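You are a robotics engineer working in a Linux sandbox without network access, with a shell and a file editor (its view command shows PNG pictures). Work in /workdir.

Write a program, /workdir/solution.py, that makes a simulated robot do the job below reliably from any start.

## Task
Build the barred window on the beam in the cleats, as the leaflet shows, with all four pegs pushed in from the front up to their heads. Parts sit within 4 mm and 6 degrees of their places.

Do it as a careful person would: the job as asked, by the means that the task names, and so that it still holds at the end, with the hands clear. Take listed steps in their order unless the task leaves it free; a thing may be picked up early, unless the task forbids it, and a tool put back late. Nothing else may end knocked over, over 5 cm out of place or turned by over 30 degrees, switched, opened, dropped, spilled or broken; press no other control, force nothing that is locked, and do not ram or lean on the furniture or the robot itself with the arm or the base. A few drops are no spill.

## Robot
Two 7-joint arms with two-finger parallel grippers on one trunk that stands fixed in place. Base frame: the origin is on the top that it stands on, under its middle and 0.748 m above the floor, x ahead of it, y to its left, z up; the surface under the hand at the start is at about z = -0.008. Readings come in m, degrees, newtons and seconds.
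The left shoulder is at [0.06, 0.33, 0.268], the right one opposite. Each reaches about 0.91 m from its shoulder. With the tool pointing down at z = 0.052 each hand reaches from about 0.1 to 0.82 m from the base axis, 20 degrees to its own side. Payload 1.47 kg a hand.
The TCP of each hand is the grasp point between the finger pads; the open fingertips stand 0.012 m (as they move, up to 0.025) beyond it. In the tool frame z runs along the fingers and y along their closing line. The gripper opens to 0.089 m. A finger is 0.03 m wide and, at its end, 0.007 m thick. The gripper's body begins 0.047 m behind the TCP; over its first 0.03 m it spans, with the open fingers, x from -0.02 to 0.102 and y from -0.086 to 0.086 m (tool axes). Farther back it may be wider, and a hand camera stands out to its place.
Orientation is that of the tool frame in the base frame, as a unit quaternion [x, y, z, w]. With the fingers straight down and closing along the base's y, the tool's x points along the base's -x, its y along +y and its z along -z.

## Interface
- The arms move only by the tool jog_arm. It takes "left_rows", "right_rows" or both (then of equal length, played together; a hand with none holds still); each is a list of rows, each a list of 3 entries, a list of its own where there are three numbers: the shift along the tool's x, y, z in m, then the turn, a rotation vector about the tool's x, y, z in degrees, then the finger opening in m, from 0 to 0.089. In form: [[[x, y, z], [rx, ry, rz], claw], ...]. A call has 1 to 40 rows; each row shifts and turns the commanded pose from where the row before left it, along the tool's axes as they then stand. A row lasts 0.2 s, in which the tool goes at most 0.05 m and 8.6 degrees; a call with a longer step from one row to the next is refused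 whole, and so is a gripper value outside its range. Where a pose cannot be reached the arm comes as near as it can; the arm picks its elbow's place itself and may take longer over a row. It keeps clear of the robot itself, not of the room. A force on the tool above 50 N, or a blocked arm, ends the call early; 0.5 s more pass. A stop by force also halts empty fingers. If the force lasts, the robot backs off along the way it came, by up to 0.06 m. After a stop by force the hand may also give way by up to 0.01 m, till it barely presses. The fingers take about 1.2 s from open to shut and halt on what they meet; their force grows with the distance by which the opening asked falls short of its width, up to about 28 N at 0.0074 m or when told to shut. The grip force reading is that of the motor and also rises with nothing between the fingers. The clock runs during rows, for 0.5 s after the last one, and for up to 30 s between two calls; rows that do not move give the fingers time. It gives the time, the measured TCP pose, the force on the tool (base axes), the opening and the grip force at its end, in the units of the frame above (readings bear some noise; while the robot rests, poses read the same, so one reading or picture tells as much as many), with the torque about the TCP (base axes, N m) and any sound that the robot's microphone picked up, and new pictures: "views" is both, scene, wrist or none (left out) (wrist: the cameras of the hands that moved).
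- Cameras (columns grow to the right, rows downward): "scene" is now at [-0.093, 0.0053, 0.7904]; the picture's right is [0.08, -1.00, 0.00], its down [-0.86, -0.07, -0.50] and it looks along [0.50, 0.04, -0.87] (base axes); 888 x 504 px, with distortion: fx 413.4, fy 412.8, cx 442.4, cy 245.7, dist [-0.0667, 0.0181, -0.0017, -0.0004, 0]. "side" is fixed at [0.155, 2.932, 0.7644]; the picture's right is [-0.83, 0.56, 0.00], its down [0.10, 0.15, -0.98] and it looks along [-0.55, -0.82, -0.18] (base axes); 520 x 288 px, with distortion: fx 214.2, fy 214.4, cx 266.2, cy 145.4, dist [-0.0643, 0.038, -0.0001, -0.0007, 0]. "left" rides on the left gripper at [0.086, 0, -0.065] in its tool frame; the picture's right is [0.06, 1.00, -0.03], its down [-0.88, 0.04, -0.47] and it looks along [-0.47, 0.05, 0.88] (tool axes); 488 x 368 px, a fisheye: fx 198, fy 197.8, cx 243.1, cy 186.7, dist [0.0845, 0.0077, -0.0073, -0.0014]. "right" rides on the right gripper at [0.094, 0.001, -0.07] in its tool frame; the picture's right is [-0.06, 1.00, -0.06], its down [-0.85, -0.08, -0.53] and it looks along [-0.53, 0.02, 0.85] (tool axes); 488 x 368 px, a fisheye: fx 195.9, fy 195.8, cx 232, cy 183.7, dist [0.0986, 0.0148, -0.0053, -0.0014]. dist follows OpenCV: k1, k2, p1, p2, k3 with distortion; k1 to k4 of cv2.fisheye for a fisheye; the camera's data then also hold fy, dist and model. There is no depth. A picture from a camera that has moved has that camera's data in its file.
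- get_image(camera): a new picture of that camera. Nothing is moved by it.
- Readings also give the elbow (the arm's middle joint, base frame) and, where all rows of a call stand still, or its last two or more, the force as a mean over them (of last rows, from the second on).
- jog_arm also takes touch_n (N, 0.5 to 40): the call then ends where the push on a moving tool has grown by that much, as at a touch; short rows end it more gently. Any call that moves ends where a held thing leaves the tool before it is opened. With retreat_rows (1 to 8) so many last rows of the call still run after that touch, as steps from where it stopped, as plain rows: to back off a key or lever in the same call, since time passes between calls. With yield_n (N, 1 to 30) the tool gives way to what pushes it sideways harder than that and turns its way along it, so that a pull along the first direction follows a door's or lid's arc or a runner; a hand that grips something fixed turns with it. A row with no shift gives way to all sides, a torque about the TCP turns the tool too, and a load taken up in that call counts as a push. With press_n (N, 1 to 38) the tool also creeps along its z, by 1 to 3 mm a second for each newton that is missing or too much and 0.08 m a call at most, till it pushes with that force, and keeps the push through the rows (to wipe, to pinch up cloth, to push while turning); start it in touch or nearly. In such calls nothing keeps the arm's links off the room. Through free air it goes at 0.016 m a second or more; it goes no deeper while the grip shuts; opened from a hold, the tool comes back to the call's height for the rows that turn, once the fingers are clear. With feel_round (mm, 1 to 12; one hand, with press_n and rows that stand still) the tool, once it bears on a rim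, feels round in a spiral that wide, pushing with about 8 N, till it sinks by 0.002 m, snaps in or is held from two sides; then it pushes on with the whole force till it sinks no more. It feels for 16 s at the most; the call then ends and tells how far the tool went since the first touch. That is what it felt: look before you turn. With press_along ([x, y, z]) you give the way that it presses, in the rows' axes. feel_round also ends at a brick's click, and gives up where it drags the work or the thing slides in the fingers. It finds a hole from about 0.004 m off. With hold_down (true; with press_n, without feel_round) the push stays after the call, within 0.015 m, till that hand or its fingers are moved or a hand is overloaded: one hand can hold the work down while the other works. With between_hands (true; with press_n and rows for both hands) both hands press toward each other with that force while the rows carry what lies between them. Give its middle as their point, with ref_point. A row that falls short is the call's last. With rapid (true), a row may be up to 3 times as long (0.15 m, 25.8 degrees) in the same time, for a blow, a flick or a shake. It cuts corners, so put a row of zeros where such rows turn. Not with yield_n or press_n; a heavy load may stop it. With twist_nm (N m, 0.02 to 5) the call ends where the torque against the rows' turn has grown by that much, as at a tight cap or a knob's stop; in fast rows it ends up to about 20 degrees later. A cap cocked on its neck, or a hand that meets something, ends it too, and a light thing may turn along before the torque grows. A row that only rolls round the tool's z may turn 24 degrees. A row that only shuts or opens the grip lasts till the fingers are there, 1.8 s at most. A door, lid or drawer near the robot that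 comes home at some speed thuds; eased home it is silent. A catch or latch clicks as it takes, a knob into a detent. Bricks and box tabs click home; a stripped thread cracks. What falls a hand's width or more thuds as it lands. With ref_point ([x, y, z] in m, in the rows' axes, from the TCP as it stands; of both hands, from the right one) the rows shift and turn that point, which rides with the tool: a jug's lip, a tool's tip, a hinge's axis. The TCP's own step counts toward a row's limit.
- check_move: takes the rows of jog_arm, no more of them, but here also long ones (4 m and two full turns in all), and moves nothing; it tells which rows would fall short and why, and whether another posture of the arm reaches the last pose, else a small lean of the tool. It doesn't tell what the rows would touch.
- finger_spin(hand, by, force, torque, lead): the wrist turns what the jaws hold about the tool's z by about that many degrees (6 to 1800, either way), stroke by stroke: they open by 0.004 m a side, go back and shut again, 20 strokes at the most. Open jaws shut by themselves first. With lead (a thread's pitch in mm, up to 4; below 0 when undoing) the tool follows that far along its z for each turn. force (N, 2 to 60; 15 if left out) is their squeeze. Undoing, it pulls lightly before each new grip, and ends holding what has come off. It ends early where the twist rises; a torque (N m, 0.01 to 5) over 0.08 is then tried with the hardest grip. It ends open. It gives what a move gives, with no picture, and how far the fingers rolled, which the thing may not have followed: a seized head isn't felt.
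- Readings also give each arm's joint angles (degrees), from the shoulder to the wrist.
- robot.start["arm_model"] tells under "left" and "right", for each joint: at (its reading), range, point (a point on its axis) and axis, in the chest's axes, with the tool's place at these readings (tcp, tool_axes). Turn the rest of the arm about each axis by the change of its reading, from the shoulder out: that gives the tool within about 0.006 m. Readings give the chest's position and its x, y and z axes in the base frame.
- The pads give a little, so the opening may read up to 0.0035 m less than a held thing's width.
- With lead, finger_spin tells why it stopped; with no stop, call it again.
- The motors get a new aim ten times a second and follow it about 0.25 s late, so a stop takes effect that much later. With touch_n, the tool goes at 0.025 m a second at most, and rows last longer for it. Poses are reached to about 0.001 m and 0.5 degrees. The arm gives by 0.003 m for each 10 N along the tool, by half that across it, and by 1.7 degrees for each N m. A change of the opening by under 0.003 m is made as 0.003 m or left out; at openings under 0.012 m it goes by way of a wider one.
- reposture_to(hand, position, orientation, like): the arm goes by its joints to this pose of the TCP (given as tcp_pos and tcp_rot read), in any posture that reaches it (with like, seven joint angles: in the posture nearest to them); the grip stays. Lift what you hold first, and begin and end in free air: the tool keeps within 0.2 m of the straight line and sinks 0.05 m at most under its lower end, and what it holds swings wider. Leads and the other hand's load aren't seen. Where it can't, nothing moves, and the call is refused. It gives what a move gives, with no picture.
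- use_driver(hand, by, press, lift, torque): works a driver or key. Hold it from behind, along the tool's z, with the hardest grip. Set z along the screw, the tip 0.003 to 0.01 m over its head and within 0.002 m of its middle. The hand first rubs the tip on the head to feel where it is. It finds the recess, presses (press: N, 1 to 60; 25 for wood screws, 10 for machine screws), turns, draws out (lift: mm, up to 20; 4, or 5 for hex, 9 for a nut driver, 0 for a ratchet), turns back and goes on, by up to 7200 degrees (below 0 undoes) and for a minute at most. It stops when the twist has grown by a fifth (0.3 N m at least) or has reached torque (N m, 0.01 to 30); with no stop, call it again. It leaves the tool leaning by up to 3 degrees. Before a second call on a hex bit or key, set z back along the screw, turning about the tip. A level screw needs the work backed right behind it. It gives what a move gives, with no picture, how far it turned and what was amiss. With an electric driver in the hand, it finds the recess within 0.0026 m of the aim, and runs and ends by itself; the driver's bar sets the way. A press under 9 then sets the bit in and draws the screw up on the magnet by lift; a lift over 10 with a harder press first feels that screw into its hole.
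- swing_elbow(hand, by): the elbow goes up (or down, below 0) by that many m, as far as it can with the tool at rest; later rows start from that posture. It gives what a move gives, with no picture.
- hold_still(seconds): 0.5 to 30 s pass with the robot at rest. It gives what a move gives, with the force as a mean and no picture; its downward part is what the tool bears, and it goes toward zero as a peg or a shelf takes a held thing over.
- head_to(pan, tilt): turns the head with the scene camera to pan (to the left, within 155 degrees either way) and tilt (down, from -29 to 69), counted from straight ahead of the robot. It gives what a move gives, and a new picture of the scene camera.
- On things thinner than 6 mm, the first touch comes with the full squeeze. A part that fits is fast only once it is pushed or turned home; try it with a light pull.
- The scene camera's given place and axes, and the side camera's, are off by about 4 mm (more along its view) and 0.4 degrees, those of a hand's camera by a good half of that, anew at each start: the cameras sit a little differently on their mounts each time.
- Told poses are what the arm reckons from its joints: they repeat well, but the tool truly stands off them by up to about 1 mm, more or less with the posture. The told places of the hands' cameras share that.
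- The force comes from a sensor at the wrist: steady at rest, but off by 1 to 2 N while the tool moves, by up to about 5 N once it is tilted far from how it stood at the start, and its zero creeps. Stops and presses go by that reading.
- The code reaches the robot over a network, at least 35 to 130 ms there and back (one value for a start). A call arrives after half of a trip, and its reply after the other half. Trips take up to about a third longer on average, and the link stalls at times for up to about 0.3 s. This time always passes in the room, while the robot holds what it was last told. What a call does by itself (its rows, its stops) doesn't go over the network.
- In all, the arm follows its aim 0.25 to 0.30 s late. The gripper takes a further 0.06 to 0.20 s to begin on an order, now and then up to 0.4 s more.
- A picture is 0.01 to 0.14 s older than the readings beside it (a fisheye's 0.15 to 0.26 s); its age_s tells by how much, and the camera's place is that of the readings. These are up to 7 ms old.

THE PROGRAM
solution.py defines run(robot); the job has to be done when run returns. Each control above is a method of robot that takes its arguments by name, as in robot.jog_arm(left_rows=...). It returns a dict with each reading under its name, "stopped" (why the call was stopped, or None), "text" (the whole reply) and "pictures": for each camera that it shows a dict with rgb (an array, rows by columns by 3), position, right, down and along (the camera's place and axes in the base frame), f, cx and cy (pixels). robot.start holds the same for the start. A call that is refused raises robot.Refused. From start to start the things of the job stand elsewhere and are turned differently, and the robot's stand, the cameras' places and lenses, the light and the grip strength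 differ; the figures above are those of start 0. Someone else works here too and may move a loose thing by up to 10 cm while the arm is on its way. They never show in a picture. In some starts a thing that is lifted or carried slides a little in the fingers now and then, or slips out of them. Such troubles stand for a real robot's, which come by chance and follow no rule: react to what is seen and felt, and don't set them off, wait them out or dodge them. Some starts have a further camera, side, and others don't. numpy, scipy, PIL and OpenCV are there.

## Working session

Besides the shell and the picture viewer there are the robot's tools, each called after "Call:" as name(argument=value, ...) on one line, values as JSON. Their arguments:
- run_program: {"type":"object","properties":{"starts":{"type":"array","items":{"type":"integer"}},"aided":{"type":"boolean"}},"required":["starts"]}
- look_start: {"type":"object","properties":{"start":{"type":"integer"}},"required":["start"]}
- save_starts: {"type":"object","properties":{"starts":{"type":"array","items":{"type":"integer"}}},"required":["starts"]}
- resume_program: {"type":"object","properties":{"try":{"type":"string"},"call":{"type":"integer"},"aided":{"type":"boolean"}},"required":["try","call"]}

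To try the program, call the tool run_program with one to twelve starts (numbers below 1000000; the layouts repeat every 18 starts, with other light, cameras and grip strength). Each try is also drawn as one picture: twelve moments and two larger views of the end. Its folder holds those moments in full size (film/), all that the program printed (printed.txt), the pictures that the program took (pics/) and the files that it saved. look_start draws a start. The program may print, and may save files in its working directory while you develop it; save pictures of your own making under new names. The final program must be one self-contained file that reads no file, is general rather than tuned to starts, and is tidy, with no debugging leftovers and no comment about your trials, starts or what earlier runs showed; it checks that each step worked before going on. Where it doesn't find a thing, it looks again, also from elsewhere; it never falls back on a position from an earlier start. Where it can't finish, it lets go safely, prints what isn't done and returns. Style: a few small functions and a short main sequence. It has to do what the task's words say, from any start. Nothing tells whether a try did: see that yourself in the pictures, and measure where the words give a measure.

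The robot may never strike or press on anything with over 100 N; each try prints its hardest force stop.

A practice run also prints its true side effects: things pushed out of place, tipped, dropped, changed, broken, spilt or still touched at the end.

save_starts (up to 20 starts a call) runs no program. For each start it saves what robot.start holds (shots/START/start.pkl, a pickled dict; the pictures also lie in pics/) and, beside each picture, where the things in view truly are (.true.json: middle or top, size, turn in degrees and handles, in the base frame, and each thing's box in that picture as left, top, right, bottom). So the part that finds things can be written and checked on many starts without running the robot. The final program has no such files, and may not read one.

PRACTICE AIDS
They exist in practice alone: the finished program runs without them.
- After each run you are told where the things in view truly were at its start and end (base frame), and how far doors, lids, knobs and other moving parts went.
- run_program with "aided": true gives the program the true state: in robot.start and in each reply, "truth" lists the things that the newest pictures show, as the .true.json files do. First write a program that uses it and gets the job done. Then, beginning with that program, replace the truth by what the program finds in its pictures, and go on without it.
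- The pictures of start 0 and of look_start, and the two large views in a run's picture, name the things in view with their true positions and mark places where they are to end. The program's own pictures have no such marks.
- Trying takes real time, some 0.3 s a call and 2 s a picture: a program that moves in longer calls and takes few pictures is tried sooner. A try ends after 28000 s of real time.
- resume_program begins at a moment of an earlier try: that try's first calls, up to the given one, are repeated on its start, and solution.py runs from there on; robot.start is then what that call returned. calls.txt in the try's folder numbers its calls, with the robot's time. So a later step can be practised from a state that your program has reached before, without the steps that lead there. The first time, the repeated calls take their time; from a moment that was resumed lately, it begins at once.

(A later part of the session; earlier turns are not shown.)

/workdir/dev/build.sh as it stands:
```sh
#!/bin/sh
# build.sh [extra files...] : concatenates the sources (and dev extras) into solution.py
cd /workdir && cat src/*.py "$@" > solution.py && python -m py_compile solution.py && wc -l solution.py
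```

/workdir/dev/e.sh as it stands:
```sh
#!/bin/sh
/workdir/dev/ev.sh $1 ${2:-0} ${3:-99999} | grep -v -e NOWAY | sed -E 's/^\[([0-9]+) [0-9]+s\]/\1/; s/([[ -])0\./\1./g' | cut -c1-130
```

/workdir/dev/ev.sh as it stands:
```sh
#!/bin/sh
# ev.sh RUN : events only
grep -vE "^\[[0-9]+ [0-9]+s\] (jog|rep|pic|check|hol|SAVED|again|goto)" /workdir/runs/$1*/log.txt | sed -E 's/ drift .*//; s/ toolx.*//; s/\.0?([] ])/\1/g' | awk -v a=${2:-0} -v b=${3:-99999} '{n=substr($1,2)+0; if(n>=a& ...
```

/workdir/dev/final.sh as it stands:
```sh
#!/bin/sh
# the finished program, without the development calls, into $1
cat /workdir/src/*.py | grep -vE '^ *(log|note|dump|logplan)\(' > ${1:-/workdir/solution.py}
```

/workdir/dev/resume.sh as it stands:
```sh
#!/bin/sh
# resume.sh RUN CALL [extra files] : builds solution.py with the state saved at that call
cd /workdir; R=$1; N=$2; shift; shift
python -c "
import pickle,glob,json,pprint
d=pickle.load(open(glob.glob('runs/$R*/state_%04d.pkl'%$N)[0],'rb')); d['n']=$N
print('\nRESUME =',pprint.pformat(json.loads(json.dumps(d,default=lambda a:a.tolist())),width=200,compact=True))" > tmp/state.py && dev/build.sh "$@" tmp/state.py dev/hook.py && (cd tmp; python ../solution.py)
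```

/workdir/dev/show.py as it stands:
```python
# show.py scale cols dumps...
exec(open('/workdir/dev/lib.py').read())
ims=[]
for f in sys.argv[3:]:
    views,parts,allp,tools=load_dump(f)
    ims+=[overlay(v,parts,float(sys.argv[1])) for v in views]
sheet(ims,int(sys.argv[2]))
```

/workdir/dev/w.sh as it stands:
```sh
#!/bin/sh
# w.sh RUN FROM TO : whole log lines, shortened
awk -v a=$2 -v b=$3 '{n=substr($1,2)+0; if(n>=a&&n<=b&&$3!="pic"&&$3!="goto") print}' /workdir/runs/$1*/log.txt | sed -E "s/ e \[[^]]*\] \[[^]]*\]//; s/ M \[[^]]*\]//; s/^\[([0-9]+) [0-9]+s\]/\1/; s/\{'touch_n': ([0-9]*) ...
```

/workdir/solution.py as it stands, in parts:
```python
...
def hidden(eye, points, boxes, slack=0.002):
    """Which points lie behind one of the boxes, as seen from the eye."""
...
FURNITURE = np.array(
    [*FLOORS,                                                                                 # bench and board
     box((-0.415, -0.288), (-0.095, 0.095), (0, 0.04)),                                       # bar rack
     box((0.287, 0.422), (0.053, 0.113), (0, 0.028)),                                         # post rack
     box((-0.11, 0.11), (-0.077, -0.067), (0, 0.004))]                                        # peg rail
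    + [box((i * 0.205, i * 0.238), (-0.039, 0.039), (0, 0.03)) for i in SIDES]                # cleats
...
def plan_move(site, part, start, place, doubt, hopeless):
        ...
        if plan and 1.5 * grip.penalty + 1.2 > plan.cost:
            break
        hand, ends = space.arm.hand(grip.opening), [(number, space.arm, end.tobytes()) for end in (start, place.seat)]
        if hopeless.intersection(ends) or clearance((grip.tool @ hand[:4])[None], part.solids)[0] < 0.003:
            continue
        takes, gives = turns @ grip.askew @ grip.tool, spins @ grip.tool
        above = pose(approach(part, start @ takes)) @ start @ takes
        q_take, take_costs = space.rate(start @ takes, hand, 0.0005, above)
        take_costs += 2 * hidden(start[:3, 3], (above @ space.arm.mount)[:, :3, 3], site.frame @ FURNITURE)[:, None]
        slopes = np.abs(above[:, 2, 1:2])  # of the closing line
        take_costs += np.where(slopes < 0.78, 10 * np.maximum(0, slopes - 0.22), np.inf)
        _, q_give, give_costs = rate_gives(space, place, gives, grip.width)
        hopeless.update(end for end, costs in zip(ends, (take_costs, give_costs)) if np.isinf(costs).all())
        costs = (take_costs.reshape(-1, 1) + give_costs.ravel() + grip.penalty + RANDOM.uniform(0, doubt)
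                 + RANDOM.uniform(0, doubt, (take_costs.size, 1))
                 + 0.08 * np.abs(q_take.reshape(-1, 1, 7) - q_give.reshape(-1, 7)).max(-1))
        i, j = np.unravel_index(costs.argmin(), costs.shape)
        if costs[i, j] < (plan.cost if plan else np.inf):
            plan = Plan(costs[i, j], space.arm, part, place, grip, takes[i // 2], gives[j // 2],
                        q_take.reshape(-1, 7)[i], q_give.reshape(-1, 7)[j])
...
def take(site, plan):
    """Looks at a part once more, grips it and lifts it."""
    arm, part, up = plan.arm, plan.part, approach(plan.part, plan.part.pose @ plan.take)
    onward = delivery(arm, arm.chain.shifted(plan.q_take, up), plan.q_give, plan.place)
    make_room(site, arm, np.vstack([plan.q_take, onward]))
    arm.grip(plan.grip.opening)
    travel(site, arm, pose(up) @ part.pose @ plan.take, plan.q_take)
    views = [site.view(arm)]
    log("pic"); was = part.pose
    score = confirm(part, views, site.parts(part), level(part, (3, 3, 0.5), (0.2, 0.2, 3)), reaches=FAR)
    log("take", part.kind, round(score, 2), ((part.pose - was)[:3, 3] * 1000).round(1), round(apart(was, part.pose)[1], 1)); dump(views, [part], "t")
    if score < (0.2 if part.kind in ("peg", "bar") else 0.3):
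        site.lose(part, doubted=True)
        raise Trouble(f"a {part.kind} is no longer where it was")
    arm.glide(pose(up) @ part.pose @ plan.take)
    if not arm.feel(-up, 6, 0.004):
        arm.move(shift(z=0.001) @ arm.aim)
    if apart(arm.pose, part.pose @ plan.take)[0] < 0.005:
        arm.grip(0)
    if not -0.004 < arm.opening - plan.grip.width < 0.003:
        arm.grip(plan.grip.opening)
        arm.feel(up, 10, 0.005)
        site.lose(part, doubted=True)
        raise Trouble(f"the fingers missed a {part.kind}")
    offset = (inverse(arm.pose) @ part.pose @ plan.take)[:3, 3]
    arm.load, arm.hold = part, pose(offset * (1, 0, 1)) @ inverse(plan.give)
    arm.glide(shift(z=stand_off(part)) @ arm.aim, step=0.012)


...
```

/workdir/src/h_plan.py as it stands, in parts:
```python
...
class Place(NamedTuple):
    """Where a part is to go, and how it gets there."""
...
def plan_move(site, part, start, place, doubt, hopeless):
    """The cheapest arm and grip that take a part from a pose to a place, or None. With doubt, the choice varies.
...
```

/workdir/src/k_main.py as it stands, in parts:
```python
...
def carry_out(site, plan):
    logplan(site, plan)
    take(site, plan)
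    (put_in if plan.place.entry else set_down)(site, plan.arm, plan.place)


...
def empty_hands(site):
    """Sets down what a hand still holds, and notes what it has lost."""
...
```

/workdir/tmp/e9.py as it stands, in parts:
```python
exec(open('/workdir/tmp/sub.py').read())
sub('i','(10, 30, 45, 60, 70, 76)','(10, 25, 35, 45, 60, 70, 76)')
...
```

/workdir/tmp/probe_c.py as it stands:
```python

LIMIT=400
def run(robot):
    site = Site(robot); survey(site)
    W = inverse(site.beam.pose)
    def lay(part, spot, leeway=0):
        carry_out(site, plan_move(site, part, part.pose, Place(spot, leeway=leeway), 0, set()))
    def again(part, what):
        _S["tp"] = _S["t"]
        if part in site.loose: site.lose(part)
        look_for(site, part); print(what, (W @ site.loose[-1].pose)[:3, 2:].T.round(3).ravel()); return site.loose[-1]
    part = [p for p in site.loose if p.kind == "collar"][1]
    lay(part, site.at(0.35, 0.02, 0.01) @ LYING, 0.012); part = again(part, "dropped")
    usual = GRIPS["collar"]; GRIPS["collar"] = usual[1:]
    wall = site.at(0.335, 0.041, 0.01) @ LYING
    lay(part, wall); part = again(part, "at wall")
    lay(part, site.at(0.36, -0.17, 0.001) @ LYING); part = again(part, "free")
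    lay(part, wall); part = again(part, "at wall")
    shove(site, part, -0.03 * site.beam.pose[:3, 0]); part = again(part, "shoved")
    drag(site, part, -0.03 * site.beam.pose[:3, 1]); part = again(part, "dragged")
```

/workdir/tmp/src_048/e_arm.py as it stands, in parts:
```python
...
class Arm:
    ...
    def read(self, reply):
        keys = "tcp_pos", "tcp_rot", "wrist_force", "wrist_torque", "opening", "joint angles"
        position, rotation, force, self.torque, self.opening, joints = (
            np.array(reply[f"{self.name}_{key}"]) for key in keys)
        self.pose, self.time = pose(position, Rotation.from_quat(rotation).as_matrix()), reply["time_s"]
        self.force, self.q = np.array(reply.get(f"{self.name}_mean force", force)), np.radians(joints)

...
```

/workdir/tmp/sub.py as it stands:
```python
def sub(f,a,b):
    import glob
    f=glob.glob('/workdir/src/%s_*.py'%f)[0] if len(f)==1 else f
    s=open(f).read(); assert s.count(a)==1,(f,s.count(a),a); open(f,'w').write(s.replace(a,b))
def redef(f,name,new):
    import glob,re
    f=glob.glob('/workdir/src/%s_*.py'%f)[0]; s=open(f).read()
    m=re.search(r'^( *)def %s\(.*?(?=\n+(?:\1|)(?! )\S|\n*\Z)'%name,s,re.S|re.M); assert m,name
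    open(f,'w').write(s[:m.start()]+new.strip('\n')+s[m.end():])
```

Call:
resume_program(try="049_start140", call=189)

```text
start 140: the program ran to its end; ended at 493 s after 118 calls; force stops 0; side effects: none; picture: runs/053_start140/film.png
truly, at the start (base frame, m): teak window post middle [0.329, -0.147, 0.051], turned 82.0 degrees; teak window post middle [0.425, -0.252, 0.049], turned 125.0 degrees; grey window bar middle [0.185, 0.448, 0.093], turned 128.0 degrees; grey window bar middle [0.245, 0.456, 0.093], turned -55.0 degrees; grey window bar middle [0.304, 0.463, 0.093], turned -1.0 degrees; grey window bar middle [0.193, 0.383, 0.093], turned 40.0 degrees; grey window bar middle [0.253, 0.391, 0.093], turned -75.0 degrees; grey window bar middle [0.313, 0.399, 0.093], turned -89.0 degrees; black bar collar middle [0.27, -0.159, 0.02], turned -172.0 degrees; black bar collar middle [0.176, -0.081, 0.012], turned 103.0 degrees; black tie strap middle [0.422, 0.268, 0.016], turned -85.0 degrees; black bar collar middle [0.238, -0.349, 0.012], turned -109.0 degrees; black bar collar middle [0.343, -0.292, 0.02], turned 79.0 degrees; black tie strap middle [0.462, -0.027, 0.016], turned 84.0 degrees; teak top beam middle [0.383, 0.103, 0.018], turned 96.0 degrees; bamboo peg middle [0.209, 0.179, 0.007], turned -113.0 degrees
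truly, at the end (base frame, m): teak window post middle [0.31, -0.05, 0.107], turned -82.0 degrees; teak window post middle [0.271, 0.253, 0.107], turned -83.0 degrees; grey window bar middle [0.185, 0.448, 0.093], turned 128.0 degrees; grey window bar middle [0.245, 0.456, 0.093], turned -55.0 degrees; grey window bar middle [0.304, 0.463, 0.093], turned -1.0 degrees; grey window bar middle [0.193, 0.383, 0.093], turned 40.0 degrees; black bar collar middle [0.361, -0.204, 0.008], turned 6.0 degrees; black bar collar middle [0.176, -0.081, 0.012], turned 103.0 degrees; black tie strap middle [0.422, 0.268, 0.016], turned -85.0 degrees; black bar collar middle [0.238, -0.349, 0.012], turned -109.0 degrees; black bar collar middle [0.344, -0.291, 0.02], turned 79.0 degrees; black tie strap middle [0.462, -0.027, 0.016], turned 84.0 degrees; teak top beam middle [0.383, 0.103, 0.018], turned 96.0 degrees; bamboo peg middle [0.209, 0.179, 0.007], turned -113.0 degrees; bamboo peg middle [0.21, 0.115, 0.007], turned -99.0 degrees; bamboo peg middle [0.223, 0.06, 0.007], turned -4.0 degrees
dropped [ 1.    -0.013  0.007  0.326  0.019  0.009]
at wall [1.    0.005 0.007 0.311 0.026 0.009]
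~~~~~~~^^^^^^^^^^^^^^^^^^^^^^^^^^^^^^^^^^^^^^^^^^^^^^^^
  File "solution.py", line 766, in glide
    raise Trouble("the arm was stopped on its way")
<run_path>.Trouble: the arm was stopped on its way

built 2 calls 307 robot 493s real 118s cpu 23s
```

```bash
cd /workdir && dev/w.sh 053_start140 297 307 | cut -c1-220
```

```text
297 jog l 1 p [-375.2 327.2 367.8] t0 F [-.1 -.1 .1] w 54.1 q [-19 14 -1 77 0 90 60]
299 jog l 1 p [-375.2 327.2 367.8] t0 F [-.1 -.1 .] w 54.1 q [-19 14 -1 77 0 90 60]
300 rep l 0 p [263.9 6.4 329.9] t26 F [-.9 -.5 .3] w 54.1 q [49 29 4 63 20 101 61]
302 jog l 8 p [310.1 25.9 89.1] t26 F [-.5 -.2 .1] w 54.1 q [50 46 5 74 20 74 53]
303 take collar .4 [-.8 -1.8 .2] .3
304 jog l 1 p [311.6 25.1 88.8] t26 F [-.4 -.1 -.1] w 54.1 q [50 46 5 74 20 74 53]
305 jog l 15 T6 p [312. 25. 29.8] t26 F [-.3 -.5 .] w 54.1 q [50 51 5 75 20 68 51]
306 jog l 1 p [312. 25. 29.7] t26 F [-.4 -.3 .2] w 40.8 q [50 51 5 75 20 68 51]
307 jog l 6 p [312.2 24.4 90.2] t26 F [-.3 -.4 -.3] w 22.4 q [50 46 5 74 20 74 53] stopped in row 6 (left hand): the held thing left the tool
307 Traceback (most recent call last): File "solution.py", line 2232, in run try: _run(spy) ~~~~^^^^^ File "solution.py", line 2031, in run lay(part, site.at(0.36, -.17, .001) @ LYING); part = again(part, "free") ~~~^^^^
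```

```bash
cd /workdir && python - <<'E'
s=open('tmp/probe_c.py').read()
s=s.replace('''        carry_out(site, plan_move(site, part, part.pose, Place(spot, leeway=leeway), 0, set()))
''','''        try: carry_out(site, plan_move(site, part, part.pose, Place(spot, leeway=leeway), 0, set()))
        except Trouble as e: print(e); empty_hands(site)
''')
open('tmp/probe_c.py','w').write(s)
E
dev/resume.sh 049_start140 189 tmp/probe_c.py
```

```text
2236 solution.py
```

Call:
resume_program(try="049_start140", call=189)

```text
start 140: the program ran to its end; ended at 735 s after 262 calls; force stops 0; side effects: none; picture: runs/054_start140/film.png
truly, at the start (base frame, m): teak window post middle [0.329, -0.147, 0.051], turned 82.0 degrees; teak window post middle [0.425, -0.252, 0.049], turned 125.0 degrees; grey window bar middle [0.185, 0.448, 0.093], turned 128.0 degrees; grey window bar middle [0.245, 0.456, 0.093], turned -55.0 degrees; grey window bar middle [0.304, 0.463, 0.093], turned -1.0 degrees; grey window bar middle [0.193, 0.383, 0.093], turned 40.0 degrees; grey window bar middle [0.253, 0.391, 0.093], turned -75.0 degrees; grey window bar middle [0.313, 0.399, 0.093], turned -89.0 degrees; black bar collar middle [0.27, -0.159, 0.02], turned -172.0 degrees; black bar collar middle [0.176, -0.081, 0.012], turned 103.0 degrees; black tie strap middle [0.422, 0.268, 0.016], turned -85.0 degrees; black bar collar middle [0.238, -0.349, 0.012], turned -109.0 degrees; black bar collar middle [0.343, -0.292, 0.02], turned 79.0 degrees; black tie strap middle [0.462, -0.027, 0.016], turned 84.0 degrees; teak top beam middle [0.383, 0.103, 0.018], turned 96.0 degrees; bamboo peg middle [0.209, 0.179, 0.007], turned -113.0 degrees
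truly, at the end (base frame, m): teak window post middle [0.31, -0.05, 0.107], turned -82.0 degrees; teak window post middle [0.271, 0.253, 0.107], turned -83.0 degrees; grey window bar middle [0.185, 0.448, 0.093], turned 128.0 degrees; grey window bar middle [0.245, 0.456, 0.093], turned -55.0 degrees; grey window bar middle [0.304, 0.463, 0.093], turned -1.0 degrees; grey window bar middle [0.193, 0.383, 0.093], turned 40.0 degrees; grey window bar middle [0.253, 0.391, 0.093], turned -75.0 degrees; grey window bar middle [0.313, 0.399, 0.093], turned -89.0 degrees; black bar collar middle [0.367, -0.203, 0.008], turned 8.0 degrees; black bar collar middle [0.176, -0.081, 0.012], turned 103.0 degrees; black tie strap middle [0.422, 0.268, 0.016], turned -85.0 degrees; black bar collar middle [0.238, -0.349, 0.012], turned -109.0 degrees; black bar collar middle [0.344, -0.291, 0.02], turned 79.0 degrees; black tie strap middle [0.462, -0.027, 0.016], turned 84.0 degrees; teak top beam middle [0.383, 0.103, 0.018], turned 96.0 degrees; bamboo peg middle [0.209, 0.179, 0.007], turned -113.0 degrees
the arm was stopped on its way
dropped [ 0.995  0.099 -0.002  0.325  0.026  0.009]
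at wall [1.    0.007 0.011 0.311 0.037 0.009]
a collar is no longer where it was
free [-1.    -0.004  0.01   0.311  0.037  0.009]
a collar is no longer where it was
at wall [1.    0.002 0.002 0.311 0.037 0.009]
ove
    arm = point_at(site, part, end, run_up, stroke)
  File "solution.py", line 1730, in point_at
    raise NoWay(f"the {part.kind} can't be reached")
<run_path>.NoWay: the collar can't be reached

built 2 calls 451 robot 735s real 294s cpu 95s
```

```bash
cd /workdir; dev/e.sh 054_start140 | cut -c1-130 | grep -v locate; python dev/show.py 1.2 2 $(ls runs/054_start140/t_*.pkl | tail -2)
```

```text
192 PLAN collar right cost 2.7 from [.255 -.054 .021] to [.325 .019 .009] tilts 46 45
202 take collar .8 [.1 .9 0] .0
242 PLAN collar right cost 1.5 from [.325 .026 .009] to [.311 .038 .009] tilts 1 0
246 take collar .65 [-0 -.3 .1] .3
286 PLAN collar left cost 2 from [.311 .037 .009] to [.334 -.158 .001] tilts 3 15
296 take collar .24 [-.6 -1.9 .1] .0
331 PLAN collar right cost 1.5 from [.311 .037 .009] to [.311 .038 .009] tilts 4 0
335 take collar .26 [-.4 -.2 0] .5
451 Traceback (most recent call last): File "solution.py", line 2233, in run try: _run(spy) ~~~~^^^^^ File "solution.py", l
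```

View /workdir/tmp/m.png

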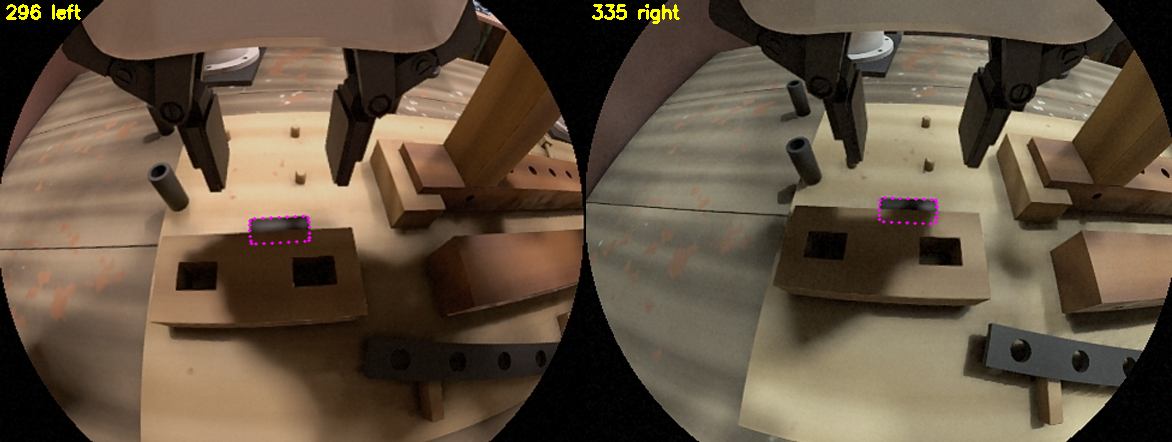

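```bash
cd /workdir && cat > tmp/ed.py <<'E'
exec(open('/workdir/tmp/sub.py').read())
sub('h','''        take_costs += 2 * hidden(start[:3, 3], (above @ space.arm.mount)[:, :3, 3], site.frame @ FURNITURE)[:, None]
        slopes = np.abs(above[:, 2, 1:2])  # of the closing line
        take_costs += np.where(slopes < 0.78, 10 * np.maximum(0, slopes - 0.22), np.inf)
''','''        unseen = hidden(start[:3, 3] - 0.006 * Z, (above @ space.arm.mount)[:, :3, 3], site.frame @ FURNITURE)
        slopes = np.abs(above[:, 2, 1:2])  # of the closing line
        take_costs += 2 * unseen[:, None] + np.where(slopes < 0.78, 10 * np.maximum(0, slopes - 0.22), np.inf)
''')
sub('i','''(0.2 if part.kind in ("peg", "bar") else 0.3)''','''(0.2 if part.kind in ("peg", "bar", "collar") else 0.3)''')
E
python tmp/ed.py && dev/final.sh && python -m py_compile solution.py && wc solution.py && awk 'length>120' solution.py | wc -l; grep -nE '(^|[^.a-z_])(log|note|dump|logplan|open)\(|sys\.|was =' solution.py; python - <<'E'
import ast,builtins,re
src=open('/workdir/solution.py').read(); t=ast.parse(src)
defs={n.name for n in ast.walk(t) if isinstance(n,(ast.FunctionDef,ast.ClassDef))}
stores={n.id for n in ast.walk(t) if isinstance(n,ast.Name) and isinstance(n.ctx,ast.Store)}|{n.arg for n in ast.walk(t) if isinstance(n,ast.arg)}|{(n.asname or n.name) for n in ast.walk(t) if isinstance(n,ast.alias)}
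loads={n.id for n in ast.walk(t) if isinstance(n,ast.Name) and isinstance(n.ctx,ast.Load)}
attrs={n.attr for n in ast.walk(t) if isinstance(n,ast.Attribute)}
print('undefined',loads-defs-stores-set(dir(builtins))); print('unused',(defs|stores)-loads-attrs)
E
rm -rf tmp/src_055; cp -r src tmp/src_055; K=15 timeout 400 python tmp/fake.py 4 2>&1 | tail -3
```

```text
  1998  13218 102980 solution.py
0
undefined {'failure'}
unused {'_', '__init__'}
4 n=4: | 15pe L6.8(54,52,g1.9) | 17pe R3.3(1,0) NL 76s
```

```bash
cd /workdir && wc -l solution.py && python -m py_compile solution.py && grep -n "log(\|dump(\|note(" solution.py | head; cp solution.py tmp/final_055.py; tail -80 solution.py
```

```text
1998 solution.py
434:        tints = np.log(smooth + 4) @ np.float32([[1 / 3, 1, 0], [1 / 3, -1, 1], [1 / 3, 0, -1]])
586:    flat = np.log(np.abs(cv2.remap(view.image[..., 0], uv.astype(np.float32), None, cv2.INTER_LINEAR)) + 8)
    if not (plan := plan_fetching(site, parts, place, doubt)):
        free_up(site, parts, doubt)
        raise Trouble(f"no {step.kind} can be gripped")
    carry_out(site, plan)
    if plan.arm.load:
        empty_hands(site)
        check_mates(site, place)
        raise Trouble(f"a {step.kind} would not go in")
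    return False


def clear_top_beam(site, doubt):
    """One move toward having the top beam where the bars won't hem it in. Tells whether it is there."""
    for part in [part for part in site.lost if part.kind == "top beam"]:
        look_for(site, part)
    for part in site.loose:
        if part.kind == "top beam" and clearance(part.cores()[None], site.frame @ WORK_SPACE)[0] < 0:
            plan = plan_clearing(site, part, doubt)
            if not plan:
                raise Trouble("there is no room for the top beam")
            carry_out(site, plan)
            return False
    return True


def empty_hands(site):
    """Sets down what a hand still holds, and notes what it has lost."""
    site.keep_out = NO_BOXES
    for arm in site.arms:
        if arm.load:
            arm.grip(0)
            if arm.opening > 0.004:
                put_aside(site, arm)
                continue
            arm.load.pose = arm.pose @ arm.hold
            site.lose(arm.load)
            arm.load = None


def persist(site, move, *arguments):
    """Repeats a move till it tells that it is done, choosing more freely after each trouble."""
    troubles, deadline = 0, site.time + PATIENCE
    for arm in site.arms:
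        arm.refused = NO_POSTURES
    while troubles < 20 and site.time < deadline:
        try:
            empty_hands(site)
            if troubles > 1:  # one arm may stand in the other's way
                stand_aside(site, RANDOM.choice(site.arms))
            if move(site, *arguments, min(0.3 * troubles, 1.5)):
                return
        except Trouble:
            troubles += 1
    raise Failure("a step kept failing")


def withdraw(site):
    """Sets down what the hands still hold and takes them clear of the work."""
    for _ in range(4):
        with suppress(Trouble):
            empty_hands(site)
            for arm in site.arms:
                make_room(site, arm)
            return
    print("Not done: the hands could not be taken clear.")


def run(robot):
    site = Site(robot)
    try:
        survey(site)
        for step in STEPS:
            if step.kind == "bar":
                persist(site, clear_top_beam)
            persist(site, build_in, step)
    except Failure as failure:
        left_over = Counter(step.kind for step in STEPS) - Counter(part.kind for part in site.built)
        print(f"Not done ({failure}):", ", ".join(left_over.elements()))
    if site.beam:
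        withdraw(site)
```

Call:
run_program(starts=[148,149,150,151,152,153,154,155,156,157,158,159])

```text
start 148: the simulator could not run this start; take another

start 149: the simulator could not run this start; take another

start 150: the simulator could not run this start; take another

start 151: the simulator could not run this start; take another

start 152: the simulator could not run this start; take another

start 153: the simulator could not run this start; take another

start 154: the simulator could not run this start; take another

start 155: the simulator could not run this start; take another

start 156: the simulator could not run this start; take another

start 157: the simulator could not run this start; take another

start 158: the simulator could not run this start; take another

start 159: the simulator could not run this start; take another
```

```bash
cd /workdir && ls -t | head; ls -t runs 2>/dev/null | head -5; df -h /workdir /tmp | cat; free -g | cat
```

```text
tmp
__pycache__
solution.py
runs
dev
src
shots
pics
start0
054_start140
053_start140
052_start140
051_start141
050_start141
Filesystem      Size  Used Avail Use% Mounted on
/dev/vda        252G  9.7G   72G  12% /
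/dev/vda        252G  9.7G   72G  12% /
               total        used        free      shared  buff/cache   available
Mem:               3           0           3           0           0           3
Swap:              0           0           0
```

Call:
run_program(starts=[160])

```text
start 160: the program ran to its end; ended at 2393 s after 1512 calls; force stops 0; side effects: none; picture: runs/056_start160/film.png
truly, at the start (base frame, m): teak window post middle [0.446, -0.672, 0.109], turned 124.0 degrees; teak window post middle [0.565, -0.624, 0.109], turned 65.0 degrees; grey window bar middle [0.189, 0.033, 0.104], turned 175.0 degrees; grey window bar middle [0.251, 0.047, 0.104], turned -36.0 degrees; grey window bar middle [0.312, 0.061, 0.104], turned 0.0 degrees; grey window bar middle [0.204, -0.034, 0.104], turned -9.0 degrees; grey window bar middle [0.266, -0.02, 0.104], turned -117.0 degrees; grey window bar middle [0.328, -0.006, 0.104], turned 93.0 degrees; black bar collar middle [0.309, -0.586, 0.028], turned 85.0 degrees; black bar collar middle [0.094, -0.443, 0.019], turned -104.0 degrees; black tie strap middle [0.455, -0.137, 0.023], turned -77.0 degrees; black bar collar middle [0.36, -0.711, 0.028], turned 169.0 degrees; black bar collar middle [0.236, -0.766, 0.019], turned 174.0 degrees; black tie strap middle [0.526, -0.436, 0.023], turned -96.0 degrees; teak top beam middle [0.427, -0.297, 0.026], turned 100.0 degrees; bamboo peg middle [0.241, -0.248, 0.014], turned -138.0 degrees
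truly, at the end (base frame, m): teak window post middle [0.302, -0.162, 0.118], turned -77.0 degrees; teak window post middle [0.373, -0.476, 0.118], turned 103.0 degrees; grey window bar middle [0.314, -0.216, 0.117], turned -142.0 degrees; grey window bar middle [0.332, -0.298, 0.117], turned -145.0 degrees; grey window bar middle [0.323, -0.258, 0.117], turned 28.0 degrees; grey window bar middle [0.342, -0.339, 0.117], turned -6.0 degrees; grey window bar middle [0.36, -0.421, 0.117], turned -160.0 degrees; grey window bar middle [0.351, -0.38, 0.117], turned 90.0 degrees; black bar collar middle [0.314, -0.216, 0.067], turned 163.0 degrees; black bar collar middle [0.361, -0.421, 0.116], turned -6.0 degrees; black tie strap middle [0.338, -0.319, 0.091], turned -77.0 degrees; black bar collar middle [0.361, -0.421, 0.067], turned 158.0 degrees; black bar collar middle [0.314, -0.216, 0.116], turned -148.0 degrees; black tie strap middle [0.338, -0.318, 0.14], turned -77.0 degrees; teak top beam middle [0.337, -0.319, 0.211], turned 103.0 degrees; bamboo peg middle [0.293, -0.164, 0.029], turned -77.0 degrees
```

```bash
cd /workdir && ls -la --time-style=full-iso runs/056_start160 | head -20; cat runs/056_start160/printed.txt; ls runs | tail -5; ls runs/056_start160/pics | wc -l; ls -l --time-style=full-iso runs/056_start160/pics | sed -n '2p;$p'
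```

```text
total 1716
drwxr-xr-x   4 agent agent    4096 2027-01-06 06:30:07.801235883 +0000 .
drwxr-xr-x 142 agent agent    4096 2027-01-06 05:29:38.069062359 +0000 ..
-rw-r--r--   1 agent agent   32879 1970-01-01 00:00:00.000000000 +0000 calls.txt
drwxr-xr-x   2 agent agent    4096 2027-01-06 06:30:07.065235848 +0000 film
-rw-r--r--   1 agent agent 1580253 1970-01-01 00:00:00.000000000 +0000 film.png
drwxr-xr-x   2 agent agent   20480 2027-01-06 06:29:08.206060420 +0000 pics
-rw-r--r--   1 agent agent       0 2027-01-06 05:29:38.376853187 +0000 printed.txt
-rw-r--r--   1 agent agent  102980 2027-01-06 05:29:38.074578357 +0000 solution.py
051_start141
052_start140
053_start140
054_start140
056_start160
366
-rw-r--r-- 1 agent agent    278 1970-01-01 00:00:00.000000000 +0000 000_left.json
-rw-r--r-- 1 agent agent 237854 1970-01-01 00:00:00.000000000 +0000 967_right.png
```

View /workdir/runs/056_start160/film.png

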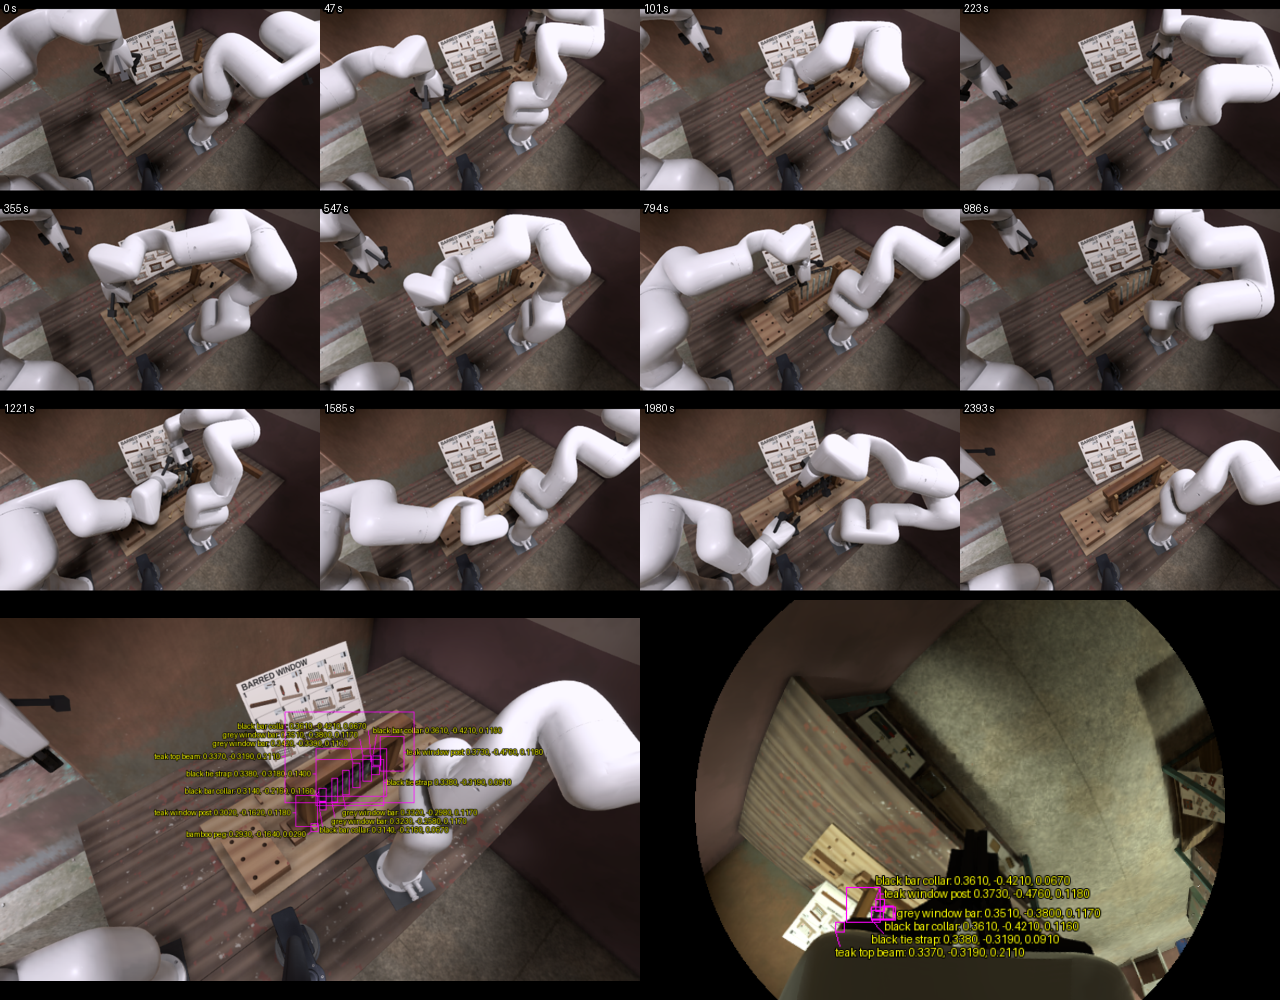

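```bash
cd /workdir && for d in runs/048_*; do echo $d $(wc -l < $d/calls.txt) $(tail -1 $d/calls.txt) $(stat -c %y $d | cut -c12-19) $(stat -c %y $d/solution.py | cut -c12-19); done
```

```text
runs/048_start136 1739 1739 2734.9 s jog_arm 21:05:45 20:06:46
runs/048_start137 1374 1374 2118.7 s jog_arm 20:57:39 20:06:17
runs/048_start138 1290 1290 1906.8 s jog_arm 20:50:00 20:06:16
runs/048_start139 1388 1388 2040.7 s jog_arm 20:55:51 20:06:44
runs/048_start140 564 564 1107.5 s jog_arm 20:38:06 20:07:13
runs/048_start141 1228 1228 1867.6 s jog_arm 20:49:33 20:06:18
runs/048_start142 1691 1691 3080.9 s jog_arm 21:11:32 20:06:46
runs/048_start143 1452 1452 2123.4 s jog_arm 21:00:48 20:07:08
runs/048_start144 1382 1382 1902.2 s jog_arm 20:54:24 20:06:45
runs/048_start145 1537 1537 2282.6 s jog_arm 21:03:42 20:07:10
runs/048_start146 1653 1653 2501.1 s jog_arm 21:09:25 20:06:17
runs/048_start147 1248 1248 1818.1 s jog_arm 20:52:08 20:07:15
```

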